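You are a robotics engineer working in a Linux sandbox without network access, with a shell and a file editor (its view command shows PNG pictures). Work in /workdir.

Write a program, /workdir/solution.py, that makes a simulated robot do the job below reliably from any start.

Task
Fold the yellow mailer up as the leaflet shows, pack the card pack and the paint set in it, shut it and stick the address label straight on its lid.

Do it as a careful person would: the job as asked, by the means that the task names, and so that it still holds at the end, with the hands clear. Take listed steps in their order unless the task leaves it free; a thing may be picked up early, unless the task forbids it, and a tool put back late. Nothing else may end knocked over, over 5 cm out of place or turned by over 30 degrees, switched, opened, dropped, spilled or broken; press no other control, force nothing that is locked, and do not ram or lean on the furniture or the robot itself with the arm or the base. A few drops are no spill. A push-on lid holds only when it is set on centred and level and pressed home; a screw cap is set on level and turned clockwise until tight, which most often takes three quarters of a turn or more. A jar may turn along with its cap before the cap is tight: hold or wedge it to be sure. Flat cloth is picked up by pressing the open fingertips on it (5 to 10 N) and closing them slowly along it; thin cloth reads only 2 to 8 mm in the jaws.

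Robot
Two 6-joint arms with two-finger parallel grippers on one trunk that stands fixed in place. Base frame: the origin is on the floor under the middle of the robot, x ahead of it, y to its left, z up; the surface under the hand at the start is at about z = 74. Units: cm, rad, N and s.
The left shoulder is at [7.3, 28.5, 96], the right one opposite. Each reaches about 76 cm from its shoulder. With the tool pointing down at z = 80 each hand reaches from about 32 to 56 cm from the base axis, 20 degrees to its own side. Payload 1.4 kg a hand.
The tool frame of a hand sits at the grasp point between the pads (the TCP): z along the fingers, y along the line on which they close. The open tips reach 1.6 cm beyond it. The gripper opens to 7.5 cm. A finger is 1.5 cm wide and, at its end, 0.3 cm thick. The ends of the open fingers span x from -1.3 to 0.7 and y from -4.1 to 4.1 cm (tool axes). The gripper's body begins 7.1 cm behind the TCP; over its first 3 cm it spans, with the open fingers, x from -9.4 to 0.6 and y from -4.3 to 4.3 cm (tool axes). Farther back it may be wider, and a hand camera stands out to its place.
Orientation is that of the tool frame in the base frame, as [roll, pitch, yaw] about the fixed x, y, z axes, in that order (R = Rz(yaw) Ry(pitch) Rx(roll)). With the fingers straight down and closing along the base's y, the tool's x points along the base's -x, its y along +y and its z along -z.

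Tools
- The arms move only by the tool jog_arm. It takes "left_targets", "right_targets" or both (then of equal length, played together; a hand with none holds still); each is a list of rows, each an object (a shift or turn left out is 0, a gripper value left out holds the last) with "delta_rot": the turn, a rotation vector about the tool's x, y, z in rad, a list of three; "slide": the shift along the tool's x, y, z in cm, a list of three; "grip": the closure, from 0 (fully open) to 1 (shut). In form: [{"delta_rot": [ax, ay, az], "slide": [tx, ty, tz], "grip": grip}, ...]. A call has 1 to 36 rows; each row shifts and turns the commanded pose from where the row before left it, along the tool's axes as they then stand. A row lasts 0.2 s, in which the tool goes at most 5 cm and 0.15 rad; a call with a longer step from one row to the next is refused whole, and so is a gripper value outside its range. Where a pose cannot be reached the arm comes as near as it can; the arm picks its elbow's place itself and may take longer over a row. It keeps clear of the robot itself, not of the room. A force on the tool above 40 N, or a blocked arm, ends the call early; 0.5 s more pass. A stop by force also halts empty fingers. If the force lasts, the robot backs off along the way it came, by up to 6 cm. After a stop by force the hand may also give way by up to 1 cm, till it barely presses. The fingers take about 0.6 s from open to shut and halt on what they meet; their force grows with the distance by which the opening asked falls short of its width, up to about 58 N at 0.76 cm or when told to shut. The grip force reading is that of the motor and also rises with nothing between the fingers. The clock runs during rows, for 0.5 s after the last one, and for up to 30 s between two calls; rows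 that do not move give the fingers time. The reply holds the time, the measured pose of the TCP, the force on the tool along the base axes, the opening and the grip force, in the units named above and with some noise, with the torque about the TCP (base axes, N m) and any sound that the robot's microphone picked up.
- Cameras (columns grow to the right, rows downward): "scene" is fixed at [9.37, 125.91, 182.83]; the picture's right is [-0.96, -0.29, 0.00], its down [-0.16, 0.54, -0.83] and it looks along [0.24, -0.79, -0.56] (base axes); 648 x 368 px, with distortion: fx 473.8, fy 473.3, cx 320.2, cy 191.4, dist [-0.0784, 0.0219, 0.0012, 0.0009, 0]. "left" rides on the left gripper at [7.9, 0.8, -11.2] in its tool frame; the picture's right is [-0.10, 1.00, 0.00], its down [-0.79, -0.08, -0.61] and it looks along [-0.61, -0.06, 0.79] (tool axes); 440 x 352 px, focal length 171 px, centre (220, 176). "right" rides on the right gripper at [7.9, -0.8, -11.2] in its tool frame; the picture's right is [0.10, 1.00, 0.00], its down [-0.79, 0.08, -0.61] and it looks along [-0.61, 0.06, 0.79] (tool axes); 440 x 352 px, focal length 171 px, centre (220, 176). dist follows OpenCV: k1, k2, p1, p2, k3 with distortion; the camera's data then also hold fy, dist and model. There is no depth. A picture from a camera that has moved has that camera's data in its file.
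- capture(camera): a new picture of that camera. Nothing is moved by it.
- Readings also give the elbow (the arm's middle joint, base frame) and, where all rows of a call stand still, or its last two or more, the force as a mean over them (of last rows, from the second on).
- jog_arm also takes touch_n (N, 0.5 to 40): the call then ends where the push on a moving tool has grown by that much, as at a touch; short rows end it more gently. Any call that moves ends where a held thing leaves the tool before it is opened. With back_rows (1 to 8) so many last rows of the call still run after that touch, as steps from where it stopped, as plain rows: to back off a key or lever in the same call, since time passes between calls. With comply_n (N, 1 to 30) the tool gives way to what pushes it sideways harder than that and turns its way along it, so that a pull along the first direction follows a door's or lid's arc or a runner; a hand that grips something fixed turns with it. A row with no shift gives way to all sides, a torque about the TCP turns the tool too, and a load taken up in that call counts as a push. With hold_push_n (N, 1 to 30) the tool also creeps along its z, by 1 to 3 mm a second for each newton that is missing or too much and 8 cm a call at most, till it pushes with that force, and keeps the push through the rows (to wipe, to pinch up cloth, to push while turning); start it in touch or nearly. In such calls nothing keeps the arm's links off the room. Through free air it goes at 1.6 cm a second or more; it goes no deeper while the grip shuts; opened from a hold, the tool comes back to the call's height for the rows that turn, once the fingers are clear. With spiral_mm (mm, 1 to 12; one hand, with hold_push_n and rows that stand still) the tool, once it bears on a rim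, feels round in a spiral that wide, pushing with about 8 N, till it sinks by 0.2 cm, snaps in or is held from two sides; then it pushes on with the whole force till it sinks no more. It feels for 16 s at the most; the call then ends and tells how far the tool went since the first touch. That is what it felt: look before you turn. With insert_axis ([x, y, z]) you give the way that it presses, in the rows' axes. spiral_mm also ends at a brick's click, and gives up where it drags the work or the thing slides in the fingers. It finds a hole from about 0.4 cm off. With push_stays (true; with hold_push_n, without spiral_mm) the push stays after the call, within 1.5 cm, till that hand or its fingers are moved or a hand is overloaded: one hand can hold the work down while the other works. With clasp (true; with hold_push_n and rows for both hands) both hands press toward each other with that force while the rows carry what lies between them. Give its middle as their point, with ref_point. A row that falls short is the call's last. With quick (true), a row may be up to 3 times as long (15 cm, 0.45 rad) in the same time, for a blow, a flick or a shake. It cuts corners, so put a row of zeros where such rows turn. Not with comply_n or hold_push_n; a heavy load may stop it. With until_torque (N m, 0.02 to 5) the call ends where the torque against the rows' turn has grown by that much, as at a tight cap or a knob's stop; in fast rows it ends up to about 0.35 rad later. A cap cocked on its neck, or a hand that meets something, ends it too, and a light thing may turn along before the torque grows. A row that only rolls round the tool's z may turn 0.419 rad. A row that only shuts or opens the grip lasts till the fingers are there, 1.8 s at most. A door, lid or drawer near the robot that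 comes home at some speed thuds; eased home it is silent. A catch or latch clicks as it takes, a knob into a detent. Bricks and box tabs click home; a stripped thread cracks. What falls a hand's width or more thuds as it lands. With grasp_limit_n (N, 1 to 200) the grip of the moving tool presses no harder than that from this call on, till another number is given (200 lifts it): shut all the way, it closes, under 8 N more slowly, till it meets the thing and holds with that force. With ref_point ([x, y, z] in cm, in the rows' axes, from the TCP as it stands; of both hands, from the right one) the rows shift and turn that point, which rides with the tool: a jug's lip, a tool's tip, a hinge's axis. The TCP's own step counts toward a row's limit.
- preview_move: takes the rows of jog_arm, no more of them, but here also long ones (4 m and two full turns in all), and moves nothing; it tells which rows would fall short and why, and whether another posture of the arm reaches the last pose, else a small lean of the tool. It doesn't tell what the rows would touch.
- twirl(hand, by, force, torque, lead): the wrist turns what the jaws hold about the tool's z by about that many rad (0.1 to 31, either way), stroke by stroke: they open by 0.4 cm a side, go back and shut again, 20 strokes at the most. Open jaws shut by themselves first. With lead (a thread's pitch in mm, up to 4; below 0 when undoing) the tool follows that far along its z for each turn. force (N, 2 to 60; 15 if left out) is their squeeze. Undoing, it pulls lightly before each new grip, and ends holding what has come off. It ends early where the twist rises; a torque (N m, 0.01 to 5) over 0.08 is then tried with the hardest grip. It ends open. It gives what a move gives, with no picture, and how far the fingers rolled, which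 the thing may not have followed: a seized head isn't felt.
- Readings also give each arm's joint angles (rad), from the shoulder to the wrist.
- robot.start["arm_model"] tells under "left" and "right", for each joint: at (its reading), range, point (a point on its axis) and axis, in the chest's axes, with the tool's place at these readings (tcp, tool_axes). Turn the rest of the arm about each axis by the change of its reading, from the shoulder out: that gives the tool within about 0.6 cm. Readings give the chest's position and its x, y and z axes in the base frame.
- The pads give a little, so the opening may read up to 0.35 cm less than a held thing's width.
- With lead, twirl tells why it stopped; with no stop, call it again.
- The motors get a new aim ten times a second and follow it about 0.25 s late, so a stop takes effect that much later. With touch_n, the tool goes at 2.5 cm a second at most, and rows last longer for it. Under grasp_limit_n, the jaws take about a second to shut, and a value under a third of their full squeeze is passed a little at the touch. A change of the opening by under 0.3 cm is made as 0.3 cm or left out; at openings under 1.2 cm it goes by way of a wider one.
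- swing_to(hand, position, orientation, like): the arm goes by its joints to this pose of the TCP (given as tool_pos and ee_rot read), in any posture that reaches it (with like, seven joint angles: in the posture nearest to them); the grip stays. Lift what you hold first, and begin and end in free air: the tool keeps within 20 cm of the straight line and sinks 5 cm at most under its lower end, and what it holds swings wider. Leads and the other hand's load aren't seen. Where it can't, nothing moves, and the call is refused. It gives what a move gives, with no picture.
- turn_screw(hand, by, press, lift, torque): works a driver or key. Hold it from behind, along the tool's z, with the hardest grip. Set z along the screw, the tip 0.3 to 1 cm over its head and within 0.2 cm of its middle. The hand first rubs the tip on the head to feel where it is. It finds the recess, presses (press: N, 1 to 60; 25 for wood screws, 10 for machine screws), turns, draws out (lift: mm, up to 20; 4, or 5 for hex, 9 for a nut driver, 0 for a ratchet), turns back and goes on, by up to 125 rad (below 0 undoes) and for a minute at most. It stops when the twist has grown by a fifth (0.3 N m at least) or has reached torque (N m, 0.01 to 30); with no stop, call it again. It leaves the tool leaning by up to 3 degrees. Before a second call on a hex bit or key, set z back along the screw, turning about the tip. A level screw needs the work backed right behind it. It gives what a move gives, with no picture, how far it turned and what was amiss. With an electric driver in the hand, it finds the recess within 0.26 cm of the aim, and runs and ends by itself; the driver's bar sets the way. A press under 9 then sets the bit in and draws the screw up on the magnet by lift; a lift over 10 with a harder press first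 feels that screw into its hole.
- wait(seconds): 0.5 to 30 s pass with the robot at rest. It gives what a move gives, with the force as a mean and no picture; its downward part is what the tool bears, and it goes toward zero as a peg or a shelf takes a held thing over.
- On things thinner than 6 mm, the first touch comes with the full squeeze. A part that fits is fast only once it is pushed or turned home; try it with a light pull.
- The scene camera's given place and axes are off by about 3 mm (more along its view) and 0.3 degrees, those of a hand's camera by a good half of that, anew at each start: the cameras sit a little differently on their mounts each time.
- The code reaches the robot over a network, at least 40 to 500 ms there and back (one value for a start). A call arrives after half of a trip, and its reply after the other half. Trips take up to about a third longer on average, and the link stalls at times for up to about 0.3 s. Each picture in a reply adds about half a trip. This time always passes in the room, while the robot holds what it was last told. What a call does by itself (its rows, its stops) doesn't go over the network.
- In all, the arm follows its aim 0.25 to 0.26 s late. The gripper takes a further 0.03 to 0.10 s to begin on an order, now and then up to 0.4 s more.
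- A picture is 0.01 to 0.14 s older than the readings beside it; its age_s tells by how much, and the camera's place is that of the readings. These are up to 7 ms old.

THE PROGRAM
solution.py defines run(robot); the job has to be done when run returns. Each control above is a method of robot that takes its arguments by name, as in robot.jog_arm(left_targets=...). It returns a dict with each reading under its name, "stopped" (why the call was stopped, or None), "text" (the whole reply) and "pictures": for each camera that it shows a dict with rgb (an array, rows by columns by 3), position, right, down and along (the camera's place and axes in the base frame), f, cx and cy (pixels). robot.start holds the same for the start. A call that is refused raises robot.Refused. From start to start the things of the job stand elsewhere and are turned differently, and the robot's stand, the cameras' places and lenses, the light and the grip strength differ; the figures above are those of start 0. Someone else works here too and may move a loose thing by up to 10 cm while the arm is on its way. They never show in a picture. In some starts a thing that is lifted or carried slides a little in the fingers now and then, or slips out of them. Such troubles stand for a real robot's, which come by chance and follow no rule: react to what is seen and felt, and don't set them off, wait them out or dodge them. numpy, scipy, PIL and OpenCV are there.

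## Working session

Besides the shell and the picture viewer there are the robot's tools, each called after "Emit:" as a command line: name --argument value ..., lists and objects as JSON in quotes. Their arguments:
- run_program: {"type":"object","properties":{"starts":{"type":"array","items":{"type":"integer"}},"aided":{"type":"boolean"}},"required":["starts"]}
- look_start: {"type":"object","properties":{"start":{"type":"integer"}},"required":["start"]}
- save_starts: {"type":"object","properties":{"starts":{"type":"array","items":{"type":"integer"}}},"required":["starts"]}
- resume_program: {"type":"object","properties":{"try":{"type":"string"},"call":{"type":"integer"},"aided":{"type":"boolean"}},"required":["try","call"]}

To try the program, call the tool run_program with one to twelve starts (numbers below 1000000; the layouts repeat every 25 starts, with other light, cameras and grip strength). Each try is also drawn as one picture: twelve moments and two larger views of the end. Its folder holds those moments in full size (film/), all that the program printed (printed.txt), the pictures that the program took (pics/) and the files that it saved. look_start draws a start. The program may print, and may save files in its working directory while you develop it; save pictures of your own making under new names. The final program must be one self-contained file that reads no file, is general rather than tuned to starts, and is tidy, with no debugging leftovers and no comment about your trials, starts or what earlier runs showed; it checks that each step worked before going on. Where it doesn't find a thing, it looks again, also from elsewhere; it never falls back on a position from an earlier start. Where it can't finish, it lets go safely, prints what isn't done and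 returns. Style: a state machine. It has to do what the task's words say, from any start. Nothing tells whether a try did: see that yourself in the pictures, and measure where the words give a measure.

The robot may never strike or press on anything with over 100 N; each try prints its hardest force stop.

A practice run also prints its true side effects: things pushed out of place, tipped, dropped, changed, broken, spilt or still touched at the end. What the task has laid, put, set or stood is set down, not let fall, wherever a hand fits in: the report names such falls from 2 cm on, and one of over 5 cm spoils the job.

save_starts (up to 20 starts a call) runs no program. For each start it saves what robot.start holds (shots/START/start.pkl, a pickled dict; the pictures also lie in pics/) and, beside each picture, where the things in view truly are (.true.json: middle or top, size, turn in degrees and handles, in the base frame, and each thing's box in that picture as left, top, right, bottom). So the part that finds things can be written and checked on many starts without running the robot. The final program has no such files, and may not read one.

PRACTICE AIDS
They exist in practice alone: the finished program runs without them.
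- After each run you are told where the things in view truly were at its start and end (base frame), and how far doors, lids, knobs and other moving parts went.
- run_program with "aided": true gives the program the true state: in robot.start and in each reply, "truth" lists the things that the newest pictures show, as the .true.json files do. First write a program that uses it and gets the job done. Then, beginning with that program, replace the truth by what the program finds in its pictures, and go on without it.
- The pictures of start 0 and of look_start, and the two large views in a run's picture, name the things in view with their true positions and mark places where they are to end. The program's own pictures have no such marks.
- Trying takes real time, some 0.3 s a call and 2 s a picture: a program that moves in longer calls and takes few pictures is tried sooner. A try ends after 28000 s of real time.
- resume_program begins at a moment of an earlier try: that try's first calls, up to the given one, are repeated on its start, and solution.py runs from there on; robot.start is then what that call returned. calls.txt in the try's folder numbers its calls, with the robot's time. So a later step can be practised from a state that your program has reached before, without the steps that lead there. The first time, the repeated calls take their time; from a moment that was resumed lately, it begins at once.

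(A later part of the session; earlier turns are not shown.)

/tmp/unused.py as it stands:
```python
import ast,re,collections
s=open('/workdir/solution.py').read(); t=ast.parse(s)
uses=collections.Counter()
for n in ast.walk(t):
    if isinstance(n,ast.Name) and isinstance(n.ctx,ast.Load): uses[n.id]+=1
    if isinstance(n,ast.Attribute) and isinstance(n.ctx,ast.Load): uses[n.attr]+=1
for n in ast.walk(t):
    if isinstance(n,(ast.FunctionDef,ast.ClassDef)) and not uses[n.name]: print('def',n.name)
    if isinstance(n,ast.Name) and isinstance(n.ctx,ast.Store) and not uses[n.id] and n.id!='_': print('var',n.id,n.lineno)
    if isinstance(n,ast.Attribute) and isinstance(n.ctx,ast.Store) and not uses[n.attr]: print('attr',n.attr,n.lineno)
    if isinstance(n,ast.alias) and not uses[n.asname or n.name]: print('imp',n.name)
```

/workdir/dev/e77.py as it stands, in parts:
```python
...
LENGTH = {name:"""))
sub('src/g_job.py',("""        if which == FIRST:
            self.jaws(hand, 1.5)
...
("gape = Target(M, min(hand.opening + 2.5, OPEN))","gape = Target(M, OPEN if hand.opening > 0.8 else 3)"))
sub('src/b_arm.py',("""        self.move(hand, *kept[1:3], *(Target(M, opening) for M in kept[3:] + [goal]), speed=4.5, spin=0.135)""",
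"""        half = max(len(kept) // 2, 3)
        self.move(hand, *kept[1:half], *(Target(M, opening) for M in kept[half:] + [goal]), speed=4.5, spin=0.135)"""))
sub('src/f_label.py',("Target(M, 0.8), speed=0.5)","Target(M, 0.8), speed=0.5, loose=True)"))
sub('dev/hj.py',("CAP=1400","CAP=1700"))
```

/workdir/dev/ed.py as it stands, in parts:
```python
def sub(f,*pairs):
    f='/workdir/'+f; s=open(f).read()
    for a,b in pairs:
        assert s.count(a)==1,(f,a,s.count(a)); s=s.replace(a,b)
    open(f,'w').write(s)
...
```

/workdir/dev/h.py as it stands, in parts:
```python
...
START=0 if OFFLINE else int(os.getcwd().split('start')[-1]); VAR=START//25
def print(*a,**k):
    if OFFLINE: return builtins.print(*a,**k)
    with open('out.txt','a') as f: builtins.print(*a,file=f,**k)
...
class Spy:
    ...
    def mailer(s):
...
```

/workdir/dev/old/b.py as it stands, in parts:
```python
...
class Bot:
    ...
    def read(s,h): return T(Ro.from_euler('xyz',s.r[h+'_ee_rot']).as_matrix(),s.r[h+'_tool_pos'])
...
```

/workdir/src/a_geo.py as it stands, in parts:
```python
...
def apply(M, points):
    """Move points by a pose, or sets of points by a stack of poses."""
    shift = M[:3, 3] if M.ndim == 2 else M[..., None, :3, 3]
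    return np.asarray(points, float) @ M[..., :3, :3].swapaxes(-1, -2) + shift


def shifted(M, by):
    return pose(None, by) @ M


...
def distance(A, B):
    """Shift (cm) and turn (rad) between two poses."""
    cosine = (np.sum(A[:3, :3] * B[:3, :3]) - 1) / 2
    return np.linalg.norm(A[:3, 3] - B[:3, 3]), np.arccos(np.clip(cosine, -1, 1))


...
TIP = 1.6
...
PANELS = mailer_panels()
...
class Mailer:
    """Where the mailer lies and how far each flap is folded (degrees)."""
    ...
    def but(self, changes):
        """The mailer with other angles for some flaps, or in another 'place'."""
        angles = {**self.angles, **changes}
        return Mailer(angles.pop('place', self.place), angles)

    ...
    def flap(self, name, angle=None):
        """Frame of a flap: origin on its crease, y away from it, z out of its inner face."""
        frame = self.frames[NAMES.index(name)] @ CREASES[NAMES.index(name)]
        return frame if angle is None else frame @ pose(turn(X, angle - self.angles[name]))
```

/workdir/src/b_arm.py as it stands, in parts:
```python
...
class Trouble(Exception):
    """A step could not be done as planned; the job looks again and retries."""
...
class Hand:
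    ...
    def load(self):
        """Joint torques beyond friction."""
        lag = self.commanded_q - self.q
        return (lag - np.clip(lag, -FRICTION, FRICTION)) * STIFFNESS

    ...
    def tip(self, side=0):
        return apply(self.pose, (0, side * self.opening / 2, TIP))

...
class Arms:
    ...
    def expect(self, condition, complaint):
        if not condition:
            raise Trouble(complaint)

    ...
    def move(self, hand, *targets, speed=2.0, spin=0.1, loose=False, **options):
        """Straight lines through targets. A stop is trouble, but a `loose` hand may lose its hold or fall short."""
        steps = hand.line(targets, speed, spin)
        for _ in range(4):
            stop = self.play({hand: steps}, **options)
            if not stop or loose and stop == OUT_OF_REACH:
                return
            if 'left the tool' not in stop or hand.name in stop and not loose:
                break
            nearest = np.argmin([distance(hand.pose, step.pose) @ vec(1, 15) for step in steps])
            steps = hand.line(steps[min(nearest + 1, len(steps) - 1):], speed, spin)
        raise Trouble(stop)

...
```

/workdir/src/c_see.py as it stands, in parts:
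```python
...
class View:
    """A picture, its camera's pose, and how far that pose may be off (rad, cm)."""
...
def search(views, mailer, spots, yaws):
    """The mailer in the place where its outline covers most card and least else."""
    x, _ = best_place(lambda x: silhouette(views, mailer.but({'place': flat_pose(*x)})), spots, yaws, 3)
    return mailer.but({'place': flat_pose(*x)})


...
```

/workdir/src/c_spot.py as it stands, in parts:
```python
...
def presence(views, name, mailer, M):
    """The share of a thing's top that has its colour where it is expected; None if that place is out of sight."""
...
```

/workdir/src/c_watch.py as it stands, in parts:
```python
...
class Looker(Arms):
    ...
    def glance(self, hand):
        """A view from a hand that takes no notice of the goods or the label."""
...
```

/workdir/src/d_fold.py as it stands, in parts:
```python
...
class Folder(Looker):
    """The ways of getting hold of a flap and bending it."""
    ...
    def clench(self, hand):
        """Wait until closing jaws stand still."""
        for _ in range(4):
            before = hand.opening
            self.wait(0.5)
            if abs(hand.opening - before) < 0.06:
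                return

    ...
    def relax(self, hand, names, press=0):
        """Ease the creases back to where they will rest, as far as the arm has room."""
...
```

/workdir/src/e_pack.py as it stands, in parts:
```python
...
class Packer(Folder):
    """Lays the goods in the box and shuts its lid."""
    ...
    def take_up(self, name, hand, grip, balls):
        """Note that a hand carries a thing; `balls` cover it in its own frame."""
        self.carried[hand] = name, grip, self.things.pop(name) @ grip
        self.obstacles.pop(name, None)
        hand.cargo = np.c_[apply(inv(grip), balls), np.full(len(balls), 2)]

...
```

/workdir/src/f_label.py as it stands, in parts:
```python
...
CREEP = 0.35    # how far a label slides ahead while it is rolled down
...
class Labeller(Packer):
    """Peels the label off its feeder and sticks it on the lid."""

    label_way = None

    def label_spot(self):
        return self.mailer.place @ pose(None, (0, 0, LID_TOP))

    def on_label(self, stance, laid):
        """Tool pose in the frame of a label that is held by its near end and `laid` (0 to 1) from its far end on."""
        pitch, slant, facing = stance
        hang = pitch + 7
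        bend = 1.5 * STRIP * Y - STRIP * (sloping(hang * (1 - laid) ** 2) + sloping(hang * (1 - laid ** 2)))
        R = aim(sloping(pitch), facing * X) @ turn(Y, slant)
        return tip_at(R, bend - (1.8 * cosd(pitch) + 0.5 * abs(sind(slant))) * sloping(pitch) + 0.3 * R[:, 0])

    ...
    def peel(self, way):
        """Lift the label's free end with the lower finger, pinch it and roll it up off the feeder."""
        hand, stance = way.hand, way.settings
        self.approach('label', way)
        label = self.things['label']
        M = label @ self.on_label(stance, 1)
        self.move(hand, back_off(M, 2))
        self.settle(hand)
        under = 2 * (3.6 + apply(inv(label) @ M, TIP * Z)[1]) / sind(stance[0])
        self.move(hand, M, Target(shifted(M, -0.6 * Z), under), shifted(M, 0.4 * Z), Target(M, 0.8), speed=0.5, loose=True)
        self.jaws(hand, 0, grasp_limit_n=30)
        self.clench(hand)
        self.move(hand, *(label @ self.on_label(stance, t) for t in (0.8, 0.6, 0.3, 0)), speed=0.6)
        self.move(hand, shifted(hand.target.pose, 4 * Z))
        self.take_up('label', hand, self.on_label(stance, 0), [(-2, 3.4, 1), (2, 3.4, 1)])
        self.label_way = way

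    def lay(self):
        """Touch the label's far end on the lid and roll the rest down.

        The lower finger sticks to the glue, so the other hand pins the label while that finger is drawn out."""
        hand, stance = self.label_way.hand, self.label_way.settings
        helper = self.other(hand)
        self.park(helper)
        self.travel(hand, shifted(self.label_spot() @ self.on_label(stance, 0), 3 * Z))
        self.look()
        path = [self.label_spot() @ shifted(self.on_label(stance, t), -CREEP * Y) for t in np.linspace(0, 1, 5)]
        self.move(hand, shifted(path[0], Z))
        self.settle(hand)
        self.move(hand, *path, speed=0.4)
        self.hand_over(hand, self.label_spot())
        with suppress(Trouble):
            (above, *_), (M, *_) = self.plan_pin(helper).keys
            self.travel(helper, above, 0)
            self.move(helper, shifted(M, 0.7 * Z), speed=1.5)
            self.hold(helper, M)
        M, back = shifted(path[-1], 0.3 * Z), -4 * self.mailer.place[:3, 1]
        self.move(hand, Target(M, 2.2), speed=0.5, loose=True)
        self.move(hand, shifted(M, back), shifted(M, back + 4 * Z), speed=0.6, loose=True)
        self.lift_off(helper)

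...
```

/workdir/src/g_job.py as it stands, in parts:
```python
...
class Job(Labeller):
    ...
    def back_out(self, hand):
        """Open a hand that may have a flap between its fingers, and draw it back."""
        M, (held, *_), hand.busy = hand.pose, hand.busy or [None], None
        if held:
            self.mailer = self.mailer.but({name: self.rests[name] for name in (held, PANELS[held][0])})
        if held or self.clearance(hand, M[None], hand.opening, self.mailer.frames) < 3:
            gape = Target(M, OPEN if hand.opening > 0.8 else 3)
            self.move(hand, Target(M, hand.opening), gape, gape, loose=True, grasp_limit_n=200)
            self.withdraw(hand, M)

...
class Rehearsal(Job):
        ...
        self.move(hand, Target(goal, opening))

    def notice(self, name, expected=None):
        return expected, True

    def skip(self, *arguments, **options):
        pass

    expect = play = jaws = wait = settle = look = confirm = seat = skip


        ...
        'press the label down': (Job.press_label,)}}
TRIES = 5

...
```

```bash
cd /workdir; for f in runs/07[679]_*/out.txt; do echo $(echo $f | cut -c6-17) $(grep "NOTICE.*label" $f | tail -1 | sed 's/.*in box frame//') ' | ' $(awk '/CK.*stick the label/{on=1} on&&/^#/{last=$0} on&&/jaws 0.00>/{x=last} END{print x}' $f | grep -o "m\[[^]]*\]"); done; grep -n -A8 "jaws 0.00>" runs/079_start124/out.txt | tail -12 | cut -c1-150; sed -n 1,60p dev/h.py | cut -c1-170
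```

```text
076_start80/ -0.49 -0.10 0.5°  |  m[0.16 0.21 0.01]
076_start84/ -0.80 0.02 1.2°  |  m[0.34 0.05 -0.04]
076_start85/ -28.30 7.93 -15.2°  | 
076_start87/ 21.44 26.25 -119.5°  | 
076_start88/ -28.77 18.67 -53.5°  | 
076_start89/ -25.22 1.18 33.9°  |  m[0.26 -0.06 -0.16]
076_start90/ -35.74 0.29 14.5°  | 
076_start91/ -0.14 0.89 -0.2°  |  m[-0.27 -0.61 -0.09]
076_start92/ -39.74 -6.78 0.1°  |  m[0.04 -0.07 -0.25]
076_start93/ -0.40 -0.05 0.5°  |  m[0.13 -0.02 -0.15]
076_start94/ -34.54 2.33 -19.2°  | 
076_start95/ -24.40 -3.90 0.7°  |  m[-0 -0.24 -0.1 ]
077_start100 -0.32 0.69 0.4°  |  m[-0.22 -0.43 -0.22]
077_start101 -0.44 0.84 1.5°  |  m[0.19 0.11 -0.1 ]
077_start102 -0.39 0.07 0.5°  |  m[-0.08 -0.07 -0.1 ]
077_start103 0.12 -0.38 -1.0°  |  m[0.01 0.12 -0.07]
077_start104 -0.42 -0.40 1.5°  |  m[0.28 0.01 -0.26]
077_start105 -0.10 0.70 0.3°  |  m[-0.02 -0.14 -0.04]
077_start106 -0.30 0.80 0.7°  |  m[-0.21 -0.11 -0.17]
077_start107 -0.31 0.49 0.3°  |  m[-0.08 -0.54 -0.45]
077_start96/ -33.21 5.05 21.5°  |  m[0.03 -0.1 0.1 ]
077_start97/ -0.38 0.56 0.5°  |  m[0.08 0.17 -0.07]
077_start98/ -30.75 3.05 24.2°  |  m[-0.01 -0.11 -0.07]
077_start99/ 0.20 0.20 0.6°  |  m[-0.19 0.13 0.41]
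079_start120 -0.20 0.10 1.4°  |  m[-0.04 0.15 0.15]
079_start121 -32.67 5.76 18.9°  |  m[0.23 -1.07 -0.85]
079_start122 0.00 0.20 0.8°  |  m[-0.07 -0.48 -0.23]
079_start123 -0.42 -0.38 1.1°  |  m[0.17 -0.02 -0.21]
079_start124 -0.08 0.41 -0.5°  |  m[-0.09 -0.91 -0.88]
079_start125 -0.63 1.35 0.5°  |  m[-0.36 -1.01 -0.98]
079_start126 -0.20 0.01 -0.1°  |  m[-0.08 -0.14 -0.04]
079_start127 -0.21 -0.29 0.3°  |  m[0.1 0.15 0.15]
079_start128 0.01 -0.61 0.2°  |  m[-0.06 -0.07 -0.02]
079_start129 -0.26 -0.67 1.4°  |  m[0.2 0.03 0.2 ]
079_start130 0.06 0.41 0.3°  |  m[-0.11 -0.88 -0.33]
079_start131 0.49 0.13 1.0°  |  m[-0.32 0.03 -0.22]
499-#548 887s r [-3.7 0.9 1.6] m[-0.22 0.22 0.66] 1.0° F [0 -2 5] o4.90 lag3.2/0.08 
500- tab nan nan #549 jaws 5.80>5.80 grip 0 Fz 1  
--
611: tab 8.58 0.18 #658 jaws 0.00>0.01 grip 55 Fz 2  
612-#660 1096s l [-35.5 2.4 12.5] m[-0.03 -0.05 -0.08] 0.2° F [-1 -1 -2] o0.01 
613-#661 1097s l [-35.5 2.5 16.6] m[-0.04 0.04 -0 ] 0.2° F [-0 -2 -2] o0.01 
614-#662 1099s l [-0.9 -0.9 14.5] m[-0.62 -0.06 0.08] 0.2° F [-2 -1 -0] o0.01 
615- LOOK #664 1099s cpu0.1 fit 0.51 off -0.26 0.04 -0.4° |  | ERR  
616-#665 1101s l [-0.7 -1.2 12.6] m[-0.37 0.02 0.18] 0.6° F [2 0 1] o0.01 
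617-#666 1102s l [-0.6 -1.3 12.3] m[-0.25 -0.11 -0.1 ] 0.2° F [-2 -2 1] o0.01 
618-#667 1103s l [-0.2 -1.2 12.3] m[0.07 0.01 -0.07] 0.1° F [-3 -1 1] o0.01 
619-#668 1107s l [-0.1 -2.6 7.4] m[0.18 0.32 0.22] 0.8° F [1 -1 2] o0.01 


# ======================= dev harness
import builtins, os, pickle, sys, types
np.set_printoptions(precision=2, suppress=True, linewidth=170)
OFFLINE='/runs/' not in os.getcwd()
START=0 if OFFLINE else int(os.getcwd().split('start')[-1]); VAR=START//25
def print(*a,**k):
    if OFFLINE: return builtins.print(*a,**k)
    with open('out.txt','a') as f: builtins.print(*a,file=f,**k)
TN={'front wall':'front','back wall':'back','lid':'lid','tuck flap':'tuck'}
for _s,_w in((1,'right'),(-1,'left')):
    for _a,_b in(('front ear','front ear'),('back ear','back ear'),('lid wing','wing'),('outer wall','outer'),('wall top','rim'),('inner wall','inner')): TN[_w+' '+_a]=(_
def short(n): return n[:2] if isinstance(n,str) else 'LR'[n[1]>0]+''.join(w[0] for w in n[0].split())
def show_angles(A): return ' '.join('%s=%.0f'%(short(n),v) for n,v in A.items() if abs(v)>1.4)
class Spy:
    "counts calls, keeps the newest truth, logs"
    def __init__(s,robot,n=0):
        s.robot=robot; s.n=n; s.start=robot.start; s.Refused=robot.Refused; s.truth={}; s.job=None; s.fresh={}; s.time=0; s.note(robot.start)
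    def note(s,r):
        s.last=r; s.time=r.get('time',s.time); s.fresh={t['name']:t for t in r.get('truth',[])}; s.truth.update(s.fresh); s.stamp={**s.__dict__.get('stamp',{}),**dict.fro
    def __getattr__(s,name):
        f=getattr(s.robot,name)
        def g(**k):
            r=f(**k); s.n+=1; s.note(r)
            for l in r['text'].split('\n'):
                if any(w in l for w in ('lick','sound','thud','heard')): print('  SOUND #%d'%s.n,l[:100])
            return r
        return g
    def angles(s,fresh=False): return {TN[n[14:]]:t['now'] for n,t in (s.fresh if fresh else s.truth).items() if 'now' in t and n[14:] in TN}
    def mailer(s):
        t=s.truth['yellow mailer']; m=Mailer(flat_pose(*t['centre'][:2],t['yaw']),s.angles())
        P=[(TN[n[14:]],u['centre']) for n,u in s.fresh.items() if 'now' in u]
        if len(P)>3 and t['tilt']<2:
            c=lambda n:np.r_[(PANELS[n][3].min(0)+PANELS[n][3].max(0))/2,.15]
            L=np.array([apply(inv(m.place)@m.frames[NAMES.index(n)],c(n)) for n,_ in P])[:,:2]; W=np.array([p for _,p in P])[:,:2]
            L=L-L.mean(0); W=W-W.mean(0); yaw=np.degrees(np.arctan2((L[:,0]*W[:,1]-L[:,1]*W[:,0]).sum(),(L*W).sum()))
            m=m.but({'place':flat_pose(*t['centre'][:2],t['yaw']+np.clip(wrap(yaw-t['yaw']),-.5,.5))})
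        return m
_play=Arms.play
VERBOSE=True; OBS=True
def _logged(self,paths,**o):
    stop=_play(self,paths,**o); sp=self.robot; r=sp.last
    if VERBOSE or stop:
        B=self.mailer.place; out='#%d %.0fs'%(sp.n,sp.time)
        for h in paths:
            M=h.pose; W=paths[h][-1].pose
            out+=' %s %s miss %s %.1f° F %s o%.2f'%(h.name[0],apply(inv(B)@M,(0,0,TIP)).round(1),(B[:3,:3].T@(apply(M,(0,0,TIP))-apply(W,(0,0,TIP)))).round(2),np.degrees(
            d=distance(h.commanded,h.read)
            if d[0]>3: out+=' lag%.1f/%.2f'%d
        extra=[l for l in r['text'].split('\n') if not l.startswith(('left','right','chest','time','truth','stopped')) or 'short' in l]
        A=sp.angles(True); old=getattr(self,'_shown',{}); ch={n:v for n,v in A.items() if abs(v-old.get(n,0))>1.5}; self._shown={**old,**ch}
        out+=' '+' '.join('%s=%.0f'%(short(n),v) for n,v in ch.items())
        t=sp.fresh.get('yellow mailer')
        if t:
            D=inv(B)@getattr(self,'G',np.eye(4))@flat_pose(*t['centre'][:2],t['yaw'],t['centre'][2]-.15)
            if np.linalg.norm(D[:3,3])>.35 or abs(yaw_of(D))>1.5 or t['tilt']>1: out+=' |box %.1f %.1f %.1f %.0f° t%.0f'%(*D[:3,3],yaw_of(D),t['tilt'])
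        print(' '.join(out.split()).replace(' miss ',' m').replace('. ',' ').replace('.]',']').replace('[ ','['),(stop or '')[:75])
    return stop
Arms.play=_logged
```

```bash
cd /workdir; sed -n 76,102p src/c_spot.py; grep -n "look_\|thing_" dev/h.py dev/hj.py | cut -c1-260; sed -n 1,25p dev/tseek.py | cut -c1-200
```

```text
def in_sight(mailer, eye, points):
    met, behind = sight_lines(mailer.frames, eye, points)
    return ~np.any(met & (behind > 0.4), 0)


def visibility(view, mailer, points):
    """How well a view shows each of some points: from near by, from above and with nothing in between."""
    eye = view.camera[:3, 3]
    far = np.linalg.norm(eye - points, axis=1)
    free = in_sight(mailer, eye, points) * view.at(view.unblocked, view.project(points))
    return free * ramp((eye - points)[:, 2] / far, 0.3, 0.5) * ramp(far, 50, 30)


def presence(views, name, mailer, M):
    """The share of a thing's top that has its colour where it is expected; None if that place is out of sight."""
    points = apply(M, np.array(list(product(*[np.linspace(-0.4, 0.4, 6)] * 2, [1]))) * SIZES[name])
    found = shown = 0
    for view in views:
        weights = visibility(view, mailer, points)
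        if weights.any():
            found += weights @ view.at(without_holes(likeness(view, name, mailer)), view.project(points))
            shown += weights.sum()
    return found / shown if shown > 0.3 * len(points) else None


dev/hj.py:21:            pickle.dump(dict(pics=[v.picture for v in self.views],cams=cams,dark=[v.dark>0 for v in self.views],clear=[v.clear>0 for v in self.views],prior=(P0,A0),spreads=spreads,true=(T.place,T.angles),known=known,tilt=sp.truth['yellow mailer'][
dev/hj.py:34:        pickle.dump(dict(pics=[v.picture for v in self.views[-3:]],cams=[v.camera for v in self.views[-3:]],name=name,true=T,mailer=(self.mailer.place,self.mailer.angles),expected=expected),open('thing_%04d_%s.pkl'%(sp.n,name[0]),'wb'))
from dry import *
PIC=P=None
pic=pickle.load(open('/workdir/runs/077_start96/cal_0023.pkl','rb'))['shots'][0][3]
base=View(pic,np.eye(4))
import copy
base.unblocked=np.ones_like(base.unblocked); cv2.fillPoly(base.unblocked,[np.array([(220,148),(305,260),(290,352),(150,352),(115,260)])],0)
class S(Job):
    def glance(s,hand):
        v=copy.copy(base); v.camera=hand.pose@hand.mount; s.n+=1; s.where.append('%s(%.0f %.0f)'%(hand.name[0],*hand.pose[:2,3])); return v
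    def notice(s,name,expected=None):
        T=true_thing(s.T,name); pts=apply(T,solid(SIZES[name])[1::2])
        seen=max(visibility(v,s.mailer,pts).mean() for v in s.views)
        if seen>0.8: return T,True
        if seen>0.2 and s.random.random()<.75: return T,False
        if name=='card pack': return [flat_pose(58,-52,0),flat_pose(66,-10,0)][s.random.integers(2)],False
        return None,False
for st in map(int,sys.argv[1:]):
    T=truth(st); job=S(Spy(Fake(g,st))); job.T=T; t=T['yellow mailer']; job.mailer=Mailer(flat_pose(*t['centre'][:2],t['yaw'])); job.park_both(); job.n=0; job.where=[]
    job.shoot=lambda h: Shot(h,h.q,None); shots=[job.shoot(h) for h in job.hands.values()]
    for h in job.hands.values(): job.tour(h,3,14,shots)
    views=[]
    for s in shots+[job.shoot(h) for h in job.hands.values()]:
        v=copy.copy(base); v.camera=chain(s.hand.side,s.q)[0]@s.hand.mount; views.append(v)
    out=[]; t0=time.time()
    for name in reversed(SIZES):
```

```bash
cd /workdir/dev; cat > tpeel.py <<'E'
from dry import *
import glob,re
for run in sorted(glob.glob('/workdir/runs/07[79]_start*')):
    L=open(run+'/out.txt').read().split('\n')
    idx=[i for i,l in enumerate(L) if 'take the label' in l]
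    for i in idx:
        looks=[]
        for l in L[i+1:i+30]:
            if 'Could not' in l: break
            m=re.search(r'LOOK #(\d+)',l)
            if m: looks.append(int(m.group(1)))
        if len(looks)<2: continue
        try: t=pickle.load(open(run+'/thing_%04d_l.pkl'%looks[0],'rb')); d=pickle.load(open(run+'/look_%04d.pkl'%looks[1],'rb'))
        except Exception as e: print(run[-12:],e); continue
        views=[View(p,c) for p,c in zip(d['pics'],d['cams'])]
        m=Mailer(*d['true'])
        print(run[-12:],looks[:2],[None if (s:=presence(v,'label',m,t['true'])) is None else round(s,2) for v in (views,views[:1],views[1:])], t['true'][:2,3].round())
E
python3 tpeel.py
```

```text
077_start100 [617, 628] [None, None, None] [38. 22.]
077_start101 [633, 645] [None, None, None] [43. 29.]
077_start102 [691, 703] [None, None, None] [44. 23.]
077_start103 [670, 682] [None, None, None] [35. 31.]
077_start104 [732, 742] [None, None, None] [44. 37.]
077_start105 [602, 611] [None, None, None] [48. 20.]
077_start106 [735, 747] [None, None, None] [38. 26.]
077_start107 [651, 661] [None, None, None] [50. 19.]
/077_start96 [692, 702] [None, None, None] [50. 39.]
/077_start97 [656, 668] [None, None, None] [52. 24.]
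/077_start98 [656, 665] [None, None, None] [42. 21.]
/077_start99 [617, 628] [None, None, None] [47. 37.]
079_start120 [639, 650] [None, None, None] [42. 24.]
079_start121 [674, 684] [None, None, None] [50. 40.]
079_start122 [640, 649] [None, None, None] [52. 24.]
079_start123 [660, 670] [None, None, None] [42. 21.]
079_start124 [652, 664] [None, None, None] [47. 37.]
079_start125 [708, 721] [None, None, None] [38. 22.]
079_start125 [754, 766] [None, None, None] [39. 21.]
079_start126 [575, 587] [None, None, None] [43. 29.]
079_start127 [634, 645] [None, None, None] [44. 23.]
079_start128 [714, 726] [None, None, None] [35. 31.]
079_start129 [943, 954] [None, None, None] [44. 37.]
079_start130 [762, 773] [None, None, None] [48. 20.]
079_start131 [739, 751] [None, None, None] [39. 26.]
```

```bash
cd /workdir; cat dev/ed.py; cat > /tmp/e1.py <<'E'
import sys; sys.path.insert(0,'/workdir/dev')
from ed import *
sub('src/b_arm.py',("or hand.name in stop and not loose:","or hand.name + ' hand' in stop and not loose:"))
sub('src/f_label.py',
("    label_way = None\n","    label_hold = None    # the hand that has the label, its stance, and how far off the planned spot it has pinched\n"),
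("""        self.clench(hand)
        self.move(hand, *(label @""","""        self.clench(hand)
        off = np.clip(label[:3, :3].T @ (hand.tip() - apply(M, TIP * Z)), -1.2, 1.2) * (1, 1, 0)
        self.move(hand, *(label @"""),
("""        self.take_up('label', hand, self.on_label(stance, 0), [(-2, 3.4, 1), (2, 3.4, 1)])
        self.label_way = way
""","""        self.views = [self.glance(hand)]
        share = presence(self.views, 'label', self.mailer, label)
        self.expect(share is None or share < 0.5, 'the label has stayed on its feeder')
        self.take_up('label', hand, self.on_label(stance, 0), [(-2, 3.4, 1), (2, 3.4, 1)])
        self.label_hold = hand, stance, off
"""),
("        hand, stance = self.label_way.hand, self.label_way.settings\n","        hand, stance, off = self.label_hold\n"),
("shifted(self.on_label(stance, t), -CREEP * Y)","shifted(self.on_label(stance, t), off - CREEP * Y)"))
E
cat dev/hj.py | cut -c1-220; sed -n 1,60p dev/dry.py | cut -c1-200
```

```text
def sub(f,*pairs):
    f='/workdir/'+f; s=open(f).read()
    for a,b in pairs:
        assert s.count(a)==1,(f,a,s.count(a)); s=s.replace(a,b)
    open(f,'w').write(s)
def cut(f,a,b,new=''):
    f='/workdir/'+f; s=open(f).read(); i=s.index(a); j=s.index(b,i) if b else len(s); open(f,'w').write(s[:i]+new+s[j:])

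import time
TRUE_NAME={'card pack':'card pack','paint set':'paint set','label':'address label'}
def true_thing(T,n): t=T[TRUE_NAME[n]]; return flat_pose(*t['centre'][:2],t['yaw'],t['centre'][2]-SIZES[n][2]/2)
def pl(M): return '%.1f %.1f %.0f'%(M[0,3],M[1,3],yaw_of(M))
def dpl(A,B): D=inv(A)@B; return '%.2f %.2f %.1f°'%(D[0,3],D[1,3],yaw_of(D))
CAP=1900; ORACLE=False; RESUME={}; STOP_AT=None
_look=Looker.interpret; _track=track; _fit=Looker.fit_arms; _notice=Looker.notice; _survey=Looker.survey
def _tr(views,mailer,former,spreads):
    cams=[v.camera for v in views]; r=_track(views,mailer,former,spreads); TRACKS.append((cams,mailer.place,dict(mailer.angles),spreads,(agreement(views,r[0]),r[1],dict(former.angles)))); return r
TRACKS=[]
def _lk(self,*beliefs):
    sp=self.robot; TRACKS.clear(); n0=sp.n-len(self.views)-(len(self.views)-2); t0=time.process_time()
    try: _look(self,*beliefs)
    except Trouble:
        if not ORACLE: raise
    finally:
        if TRACKS:
            fresh=[n for n,k in sp.stamp.items() if k>n0]; sp.fresh={n:sp.truth[n] for n in fresh}
            T=sp.mailer(); T=T.but({'place':self.G@T.place}); m=self.mailer; cams,P0,A0,spreads,r=TRACKS[0]; known=[TN[n[14:]] for n in fresh if n[14:] in TN]
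            pickle.dump(dict(pics=[v.picture for v in self.views],cams=cams,dark=[v.dark>0 for v in self.views],clear=[v.clear>0 for v in self.views],prior=(P0,A0),spreads=spreads,true=(T.place,T.angles),known=known,tilt
            bad=' '.join('%s %.0f>%.0f(%.0f)'%(short(n),A0[n],m.angles[n],T.angles[n]) for n in known if abs(m.angles[n]-T.angles[n])>6 and n not in self.locked)+''.join(' ?%s%.0f'%(short(n),d) for n,d in zip(NAMES,self.
            print(' LOOK #%d %.0fs cpu%.1f fit %s off %s | %s | ERR %s'%(sp.n,sp.time,time.process_time()-t0,' '.join('%.2f'%t[-1][0] for t in TRACKS),dpl(T.place,m.place),show_angles({n:T.angles[n] for n in NAMES if n i
    if ORACLE: self.mailer=self.seen=Mailer(T.place,{**A0,**{n:T.angles[n] for n in known}}); self.doubts*=0
def _ft(self,shots,passes):
    sp=self.robot; t0=time.process_time()
    pickle.dump(dict(shots=[(s.hand.side,s.q,s.hand.mount,s.picture) for s in shots],errors={s:h.errors for s,h in self.hands.items()},place=self.mailer.place,true=sp.mailer().place,truth=sp.truth),open('cal_%04d.pkl'%sp
    r=_fit(self,shots,passes); T=sp.mailer().place; self.G=self.mailer.place@inv(T)
    print(' FIT #%d %.0fs cpu%.0f share %.2f true %s gauge %s'%(sp.n,sp.time,time.process_time()-t0,r,pl(T),dpl(T,self.mailer.place))); return r
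def _nt(self,name,expected=None):
    M,ok=_notice(self,name,expected); sp=self.robot
    if TRUE_NAME[name] in sp.truth:
        T=self.G@true_thing(sp.truth,name)
        pickle.dump(dict(pics=[v.picture for v in self.views[-3:]],cams=[v.camera for v in self.views[-3:]],name=name,true=T,mailer=(self.mailer.place,self.mailer.angles),expected=expected),open('thing_%04d_%s.pkl'%(sp.n
        print(' NOTICE #%d'%sp.n,name,ok,'true',pl(T),'z%.1f'%T[2,3],'off',None if M is None else dpl(T,M)+' dz%.1f'%(M[2,3]-T[2,3]),'in box frame',dpl(self.G@sp.mailer().place,T))
    return M,ok
def _sv(self): _survey(self); print(' SURVEY edge',self.table_edge,'far',inv(self.obstacles['leaflet'][0])[0,3]-11)
if not OFFLINE: Looker.interpret=_lk; Looker.fit_arms=_ft; Looker.notice=_nt; Looker.survey=_sv; track=_tr
class Stop(Exception): pass
def _wrap(name,st):
    (action,*args),nxt,back=st
    def act(job,*a):
        if name==STOP_AT or not OFFLINE and job.robot.time>CAP: raise Stop
        if name not in getattr(job,'passed',()) or name.startswith('make'): checkpoint(job,name)
        action(job,*a); flush_efforts(); job.passed=getattr(job,'passed',set())|{name}
    return (act,*args),nxt,back
STATES={n:_wrap(n,s) for n,s in STATES.items()}
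_effort=Rehearsal.effort; EFFORTS=[]
def _ef(self,phase):
    IMAGINING.append(1); P=self.mailer.place
    try: e=_effort(self,phase)
    finally: IMAGINING.pop()
    EFFORTS.append('%.0f %.0f %.0f: %s'%(P[0,3],P[1,3],yaw_of(P),'%.1f'%e if e<999 else 'x%d'%(len(phase)-e//1000))); return e
Rehearsal.effort=_ef
_pm=Job.place_mailer; _slide=Folder.slide_path
def flush_efforts():
    if EFFORTS and not QUIET: print(' EFFORTS',' | '.join(EFFORTS))
    EFFORTS.clear()
def _sp(self,goal):
    flush_efforts(); r=_slide(self,goal)
    if not QUIET: print(' SLIDE',pl(self.mailer.place),'>',pl(goal),len(r))
    return r
Folder.slide_path=_sp
def prepare(job): pass
def run(robot):
    if START in RESUME and robot.start.get('time',1)>0: job,state=restore(robot,*RESUME[START])
    else: job,state=Job(Spy(robot)),next(iter(STATES)); job.G=np.eye(4)
    prepare(job)
    try: undone=work(job,state)
    except Stop: undone='stopped'
    except Exception:
        import traceback; undone='CRASH'; print(traceback.format_exc())
    print('END',undone,'t=%.0f'%job.robot.time); builtins.print('END',undone)

_choose=Folder.choose
QUIET=False; IMAGINING=[]
_imagine=Folder.imagine
def _im(self,*a):
    IMAGINING.append(1)
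    try: return _imagine(self,*a)
    finally: IMAGINING.pop()
Folder.imagine=_im
def eases(self,w,touching,partner):
    P=np.array([k[0] for k in w.keys]); o=self.other(w.hand); p=o.balls(None if o.busy else o.parking) if partner is None else partner
    return np.minimum(w.hand.room(P),self.clearance(w.hand,P,np.array([k[1] for k in w.keys]),np.array([k[2].frames for k in w.keys]),touching,p)),p
def _ch(self,ways,touching,what,partner=None):
    if QUIET or IMAGINING: return _choose(self,ways,touching,what,partner)
    try: w=_choose(self,ways,touching,what,partner)
    except Trouble:
        w=max(ways,key=lambda w:eases(self,w,touching,partner)[0].min()); e,p=eases(self,w,touching,partner); j=int(np.argmin(e)); print('  best',e.round(1),w.hand.name,desc(w.settings),why(self,w.hand,*w.keys[j],touchin
    e,p=eases(self,w,touching,partner); j=int(np.argmin(e))
    print(' >',what,w.hand.name,desc(w.settings),'cost %.1f'%w.cost,'k%d'%j,why(self,w.hand,*w.keys[j],touching,p)); return w
def why(self,hand,M,o,m,touching,partner):
    q,mg=inverse(hand.side,M); q=q-hand.errors[:6]; r=np.minimum(q-LIMITS[:,0],LIMITS[:,1]-q); out=[(20*(r.min()-.06),'j%d'%(r.argmin()+1)),(2*mg-1.2,'reach')]
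    C=arm_balls(hand.side,M,o); F=FINGERS
    for n,ob in self.obstacles.items():
        g=outside(ob,C)-RADII
        if n in touching: g[:F]=99
        out.append((g.min(),'%s/%s'%(n,ball(g.argmin()))))
    g=panel_gaps(m.frames,C)-RADII; g[np.array([n in touching for n in NAMES])|('table' in touching)&(m.frames[:,2,2]>.995),:F]=99; a,b=np.unravel_index(g.argmin(),g.shape); out.append((g.min(),'%s/%s'%(short(NAMES[a]),b
    out.append((own_gap(C),'own'))
    if partner is not None: out.append(((cdist(C,partner.reshape(-1,3))-RADII[:,None]-np.resize(RADII,partner.size//3)).min()-1,'other'))
    return ' '.join('%s:%.1f'%(n,v) for v,n in sorted(out)[:2])
def ball(i):
    F=2*len(FINGER)
    return 'finger%d'%(i%len(FINGER)) if i<F else 'body' if i<F+10 else 'cam' if i<F+14 else 'link%d'%(i-F-14)
def desc(s):
    if isinstance(s,np.ndarray) and s.shape==(4,4) and abs(s[2,2])>.5: return 'xy %.1f %.1f yaw %.0f tilt %.0f'%(s[0,3],s[1,3],yaw_of(s),np.degrees(np.arccos(abs(s[2,2]))))
    if isinstance(s,np.ndarray) and s.shape==(4,4): return 'at %.1f %.1f slant %.0f f%d'%(s[0,3],s[1,3],np.degrees(np.arctan2(-s[0,2],-s[1,2])),np.sign(np.cross(Z,s[:3,2])@s[:3,0]))
    if isinstance(s,np.ndarray) and s.shape==(3,3): return 'yaw %.0f tilt %.0f'%(yaw_of(s),np.degrees(np.arccos(abs(s[2,2]))))
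    if isinstance(s,np.ndarray) and s.shape==(3,): return '%.1f/%.1f'%tuple(s[:2])
    if isinstance(s,float): return '%.3g'%s
    if isinstance(s,dict): return ' '.join('%s=%.0f'%(short(n),v) for n,v in s.items() if n!='place')
    if isinstance(s,(tuple,list)): return '('+', '.join(desc(x) for x in s)+')'
    return str(s)
Folder.choose=_ch
_route=Arms.route
def _rt(self,hand,goal,opening):
    try: return _route(self,hand,goal,opening)
    except Trouble:
        o=max(opening,hand.target.opening); p=self.other(hand).balls(); qs=[inverse(hand.side,M)[0] for M in (hand.target.pose,goal)]
        print('  NOWAY',hand.name,qs[0],qs[1],hand.target.pose[:3,3],goal[:3,3],'cargo',len(hand.cargo),'|',' | '.join(why(self,hand,chain(hand.side,qs[0]*(1-t)+qs[1]*t)[0],o,self.mailer,[],p) for t in (0,.1,.3,.5,.7,.9,
Arms.route=_rt
"dry run of the state machine on a layout, without pictures: dry.py [-v] starts..."
from off import *
import time,traceback
g=load('dev/h.py','dev/hj.py'); globals().update({k:v for k,v in g.items() if not k.startswith('__') and k!='print'})
V='-v' in sys.argv; g['VERBOSE']=False; g['QUIET']=not V
FAR=json.load(open('/workdir/dev/table.json'))
class Dry(Job):
    def look(s,thorough=False): s.seen=s.mailer
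    def confirm(s,name): pass
    def expect(s,c,m): Job.expect(s,c or 'give way' in m,m)
    def notice(s,name,expected=None): return expected,True
    def seek(s,name,expected=None): s.note(name,expected if expected is not None else true_thing(s.T,name))
    def grip(s,hand,name,hold): Job.grip(s,hand,name,hold)
    def seat(s,hand,side):
        s.move(hand,Target(s.over_wall(side,1.6,3.4),1.6))
    def pick(s,name,way): s.robot.robot.thing=SIZES[name][1]; Job.pick(s,name,way)
    def hand_over(s,hand,M=None): s.robot.robot.thing=None; Job.hand_over(s,hand,M)
    def drag(s,path):
        Job.drag(s,path); s.drags.append(pl(s.mailer.place)+''.join(' '+short(n) for n in HANDLES if s.angle(n)>10))
def one(st):
    T=truth(st); job=Dry(Spy(Fake(g,st))); job.drags=[]; job.T=T; t=T['yellow mailer']; job.mailer=Mailer(flat_pose(*t['centre'][:2],t['yaw']))
    for n in SIZES: job.things[n]=true_thing(T,n)
    g['free_table']=lambda v:FAR[str(st)]; job.survey(); job.park_both(); t0=time.time(); marks=[]
    def ck(job,tag):
        marks.append((tag,time.time()-t0,job.robot.time))
        if V: print('==',tag,'cpu %.0f t %.0f'%marks[-1][1:],pl(job.mailer.place),show_angles(job.mailer.angles))
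    g['checkpoint']=ck; print('start',st,pl(job.mailer.place),FAR[str(st)])
    try: undone=work(job,'make room to crease')
    except Exception: print(traceback.format_exc()[-300:]); sys.exit()
    print('  drags',job.drags,'| undone',undone,'cpu %.0f sim %.0f'%(time.time()-t0,job.robot.time),flush=True)
if __name__=='__main__':
  for a in sys.argv[1:]:
    if a!='-v': one(int(a))
```

```bash
cd /workdir; cat > /tmp/e1.py <<'E'
import sys; sys.path.insert(0,'/workdir/dev')
from ed import *
sub('src/b_arm.py',("or hand.name in stop and not loose:","or hand.name + ' hand' in stop and not loose:"))
sub('src/f_label.py',
("    label_way = None\n","    label_hold = None    # the hand that has the label, its stance, and how far off the planned spot it has pinched\n"),
("""        self.clench(hand)
        self.move(hand, *(label @""","""        self.clench(hand)
        off = np.clip(label[:3, :3].T @ (hand.tip() - apply(M, TIP * Z)), -1.2, 1.2) * (1, 1, 0)
        self.move(hand, *(label @"""),
("""        self.take_up('label', hand, self.on_label(stance, 0), [(-2, 3.4, 1), (2, 3.4, 1)])
        self.label_way = way
""","""        self.views = [self.glance(hand)]
        lying, certain = self.notice('label', label)
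        self.expect(not certain or distance(lying, label)[0] > 4, 'the label has stayed on its feeder')
        self.take_up('label', hand, self.on_label(stance, 0), [(-2, 3.4, 1), (2, 3.4, 1)])
        self.label_hold = hand, stance, off
"""),
("        hand, stance = self.label_way.hand, self.label_way.settings\n","        hand, stance, off = self.label_hold\n"),
("shifted(self.on_label(stance, t), -CREEP * Y)","shifted(self.on_label(stance, t), off - CREEP * Y)"))
sub('src/g_job.py',
("""        \"\"\"Open a hand that may have a flap between its fingers, and draw it back.\"\"\"
        M, (held, *_), hand.busy = hand.pose, hand.busy or [None], None
        if held:
            self.mailer = self.mailer.but({name: self.rests[name] for name in (held, PANELS[held][0])})
""","""        \"\"\"Open a hand that may have a flap between its fingers, and draw it back; a flap that snaps back kicks the box.\"\"\"
        held, hold = hand.busy or (None, None)
        if held:
            creases = held, PANELS[held][0]
            if 0.12 < hand.opening < 0.8 and np.all(np.less(distance(hand.pose, self.mailer.flap(held) @ hold), (1.5, 0.2))):
                with suppress(Trouble):
                    self.relax(hand, creases, 2)
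            self.mailer = self.mailer.but({name: self.rests[name] for name in creases})
        M, hand.busy = hand.pose, None
"""),
("settle = look = confirm","settle = glance = look = confirm"),
("TRIES = 5","TRIES = 6"))
sub('dev/dry.py',("Job.expect(s,c or 'give way' in m,m)","Job.expect(s,c or 'give way' in m or 'stayed on' in m,m)\n    def glance(s,hand): pass"))
E
python3 /tmp/e1.py; awk 'length>125{print FILENAME": "FNR": "length}' src/*.py; python3 /tmp/unused.py; dev/mk; cd dev; timeout 300 python3 dry.py 4 12 2>&1 | tail
```

```text
def next_variant
var VAR 2662
def __getattr__
var OBS 2696
var _pm 2798
attr _shown 2740
var extra 2706
attr _shown 2707
attr passed 2788
var row 1231
var row 1233
start 4 36.9 -1.1 -111 [23.0, 70.0]
  drags ['39.0 0.0 -80 fr Ri Li Rbe Lbe', '39.0 3.0 -100 fr Ri Li Rbe Lbe'] | undone None cpu 44 sim 844
start 12 39.2 -0.8 43 [24.0, 72.0]
  drags ['43.0 -1.0 -35 fr', '39.0 3.0 -115 fr', '39.0 5.0 -90 fr Ri Li Rbe Lbe'] | undone None cpu 33 sim 869
```

```bash
cd /workdir; grep -n -B12 -A6 "Could not" runs/079_start131/out.txt | cut -c1-190 | head -70
```

```text
66-#87 176s r [6.9 -9.1 0.4] m[-0.06 -0.28 0.24] 2.2° F [-0 5 19] o7.39 lag6.8/0.23 
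67-#88 178s r [7 -9.2 0.3] m[-0.05 -0.71 0.2 ] 2.6° F [-1 -2 20] o6.27 lag6.6/0.23 
68-#90 183s r [6.9 -7.7 2.2] m[-0.14 -0.73 0.08] 2.1° F [1 -3 18] o4.28 lag7.0/0.21 fr=5 
69-#91 185s r [7.1 -8.7 5.7] m[0.15 0.09 -0.06] 0.3° F [0 3 -1] o7.50 
70- LOOK #93 185s cpu0.3 fit 0.56 off 0.14 -0.16 -0.2° | fr=6 | ERR  
71-#94 186s r [7.1 -8.8 1 ] m[0.08 0 0.14] 0.1° F [0 1 1] o7.50 
72-#95 187s r [7 -8.8 0.8] m[-0.01 0.06 -0.05] 0.3° F [-0 1 1] o7.50 
73-#96 189s r [6.9 -9.6 0.4] m[-0.07 -0.8 0.67] 3.9° F [-6 3 34] o7.45 lag7.8/0.26 
74-#97 191s r [7 -10.8 0.1] m[0.03 -2.36 0.35] 7.1° F [-5 1 32] o4.73 lag6.5/0.23 fr=3 |box -0.2 -0.4 0.0 1° t0 
75-#100 196s r [6.8 -9.4 2.4] m[-0.19 -2.67 0.52] 7.2° F [1 -8 17] o4.28 lag8.4/0.30 fr=0 |box -0.3 -0.6 0.0 2° t0 
76-#101 198s r [6.9 -8.6 5.5] m[-0.1 0.23 -0.18] 0.3° F [0 2 -0] o7.50 fr=6 
77- LOOK #103 198s cpu0.3 fit 0.59 off 0.16 -0.09 -0.1° | fr=6 | ERR  
78:Could not make room to crease: a flap does not come off the table.
79-#104 205s r [8.4 -13.1 19.3] m[0.03 -0.16 -0.14] 0.3° F [1 1 0] o1.62 
80- LOOK #106 205s cpu0.2 fit 0.40 off 0.05 -0.01 -0.0° | fr=6 | ERR  
81-== CK 106 make room to crease t=205 fr=6
82- EFFORTS 37 -15 -56: x3 | 39 -7 -80: 8.8 | 40 -7 -95: x2 | 38 -8 -90: 7.7 | 38 -8 -100: 42.6 | 37 -7 -80: 7.3 | 39 -6 -70: 10.9
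83- SLIDE 37.4 -15.3 -56 > 37.0 -7.0 -80 2
84- > flip a flap right ((-4.5, 12, -1), 42) cost 1.2 k2 j4:2.9 Rfe/finger0:4.6
--
224- LOOK #274 460s cpu0.5 fit 0.47 off -0.01 0.13 0.1° | fr=59 Lbe=71 Li=22 | ERR Lbe 71>78(71) ?Ri10 ?Lbe11 
225-#275 465s r [-10.4 6.8 9.3] m[-0.11 -0.04 0.22] 0.4° F [-2 1 0] o2.97 
226- LOOK #276 465s cpu0.3 fit 0.48 off 0.08 0.17 0.0° | fr=59 Rbe=71 Lbe=71 Li=22 | ERR  ?Ri11 
227-#277 467s r [12.5 7.6 11.9] m[0.15 0.01 -0.05] 0.4° F [-0 3 0] o0.00 
228- LOOK #278 467s cpu0.5 fit 0.50 off 0.12 0.16 -0.3° | fr=59 Rbe=71 Ri=67 Lbe=71 Li=22 | ERR  
229- > pinch a flap right ((2, -25, -1), 2.4, 76.1, (Li=140)) cost 3.6 k3 fr/cam:1.0 table/body:5.8
230-#279 472s r [-21.7 -0 5.7] m[-0.2 0.02 0 ] 0.1° F [2 -2 -0] o4.65 
231- LOOK #281 472s cpu0.3 fit 0.58 off -0.06 0.13 0.4° | fr=59 Rbe=71 Lbe=71 Li=22 | ERR  
232-#282 474s r [-20.3 2.1 1.6] m[-0 0.12 0.17] 0.3° F [-1 1 0] o4.65 
233-#283 475s r [-20.1 2.1 1.5] m[-0.15 0.05 0.33] 0.2° F [2 -1 -0] o3.16 
234-#284 476s r [-20.5 2.2 2.1] m[0.06 0.24 0.92] 0.9° F [3 -3 3] o1.71 Li=24 
235-#285 477s r [-19.5 1.9 1.4] m[-2.29 -0.09 -3.16] 0.9° F [-1 0 -0] o0.00 Li=17 |box 2.6 -0.8 0.0 -1° t0 stopped in row 2 (right hand): the held thing left the tool; the commanded 
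236:Could not crease the left inner wall: stopped in row 2 (right hand): the held thing left the tool; the commanded pose is now the measured one.
237-#286 479s r [-19.6 1.8 1.3] m[-0.08 -0.06 -0.05] 0.2° F [-1 0 0] o3.00 Li=19 |box 4.0 -0.7 0.0 -1° t0 
238-#287 480s r [-21 -1.1 7 ] m[0.14 -0.1 -0.53] 0.8° F [-2 2 -1] o3.00 |box 4.1 -0.7 0.0 0° t0 
239-#288 484s r [19.1 -11.6 19.7] m[0.06 -0.05 0.25] 0.5° F [0 4 1] o0.00 |box 4.1 -0.7 0.0 0° t0 
240- LOOK #290 484s cpu0.8 fit 0.40 off 0.11 -0.04 0.0° | fr=59 Rbe=71 Ri=66 Li=20 | ERR Li 76>13(20) 
241-== CK 290 make room to crease t=484 Li=20 fr=59 Lbe=71 Ri=66 Rbe=71
242- EFFORTS 39 -13 -78: 1.0
```

```bash
cd /workdir; cat > dev/inject.py <<'E'


def prepare(job):
    once=set()
    _seat=Folder.seat; _approach=Packer.approach
    def seat(self,hand,side):
        if START in (132,137,141) and 'seat' not in once and self.robot is not None:
            once.add('seat'); raise Trouble('INJECTED')
        _seat(self,hand,side)
    def approach(self,name,way):
        _approach(self,name,way)
        if START in (133,136,139) and name=='label' and 'label' not in once and self.robot is not None:
            once.add('label'); print('INJECTED high pinch'); self.things[name]=shifted(self.things[name],3*Z)
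    Folder.seat=seat; Packer.approach=approach
E
dev/mk dev/inject.py; cp -r src dev/src_bak13
```

```text
(no output)
```

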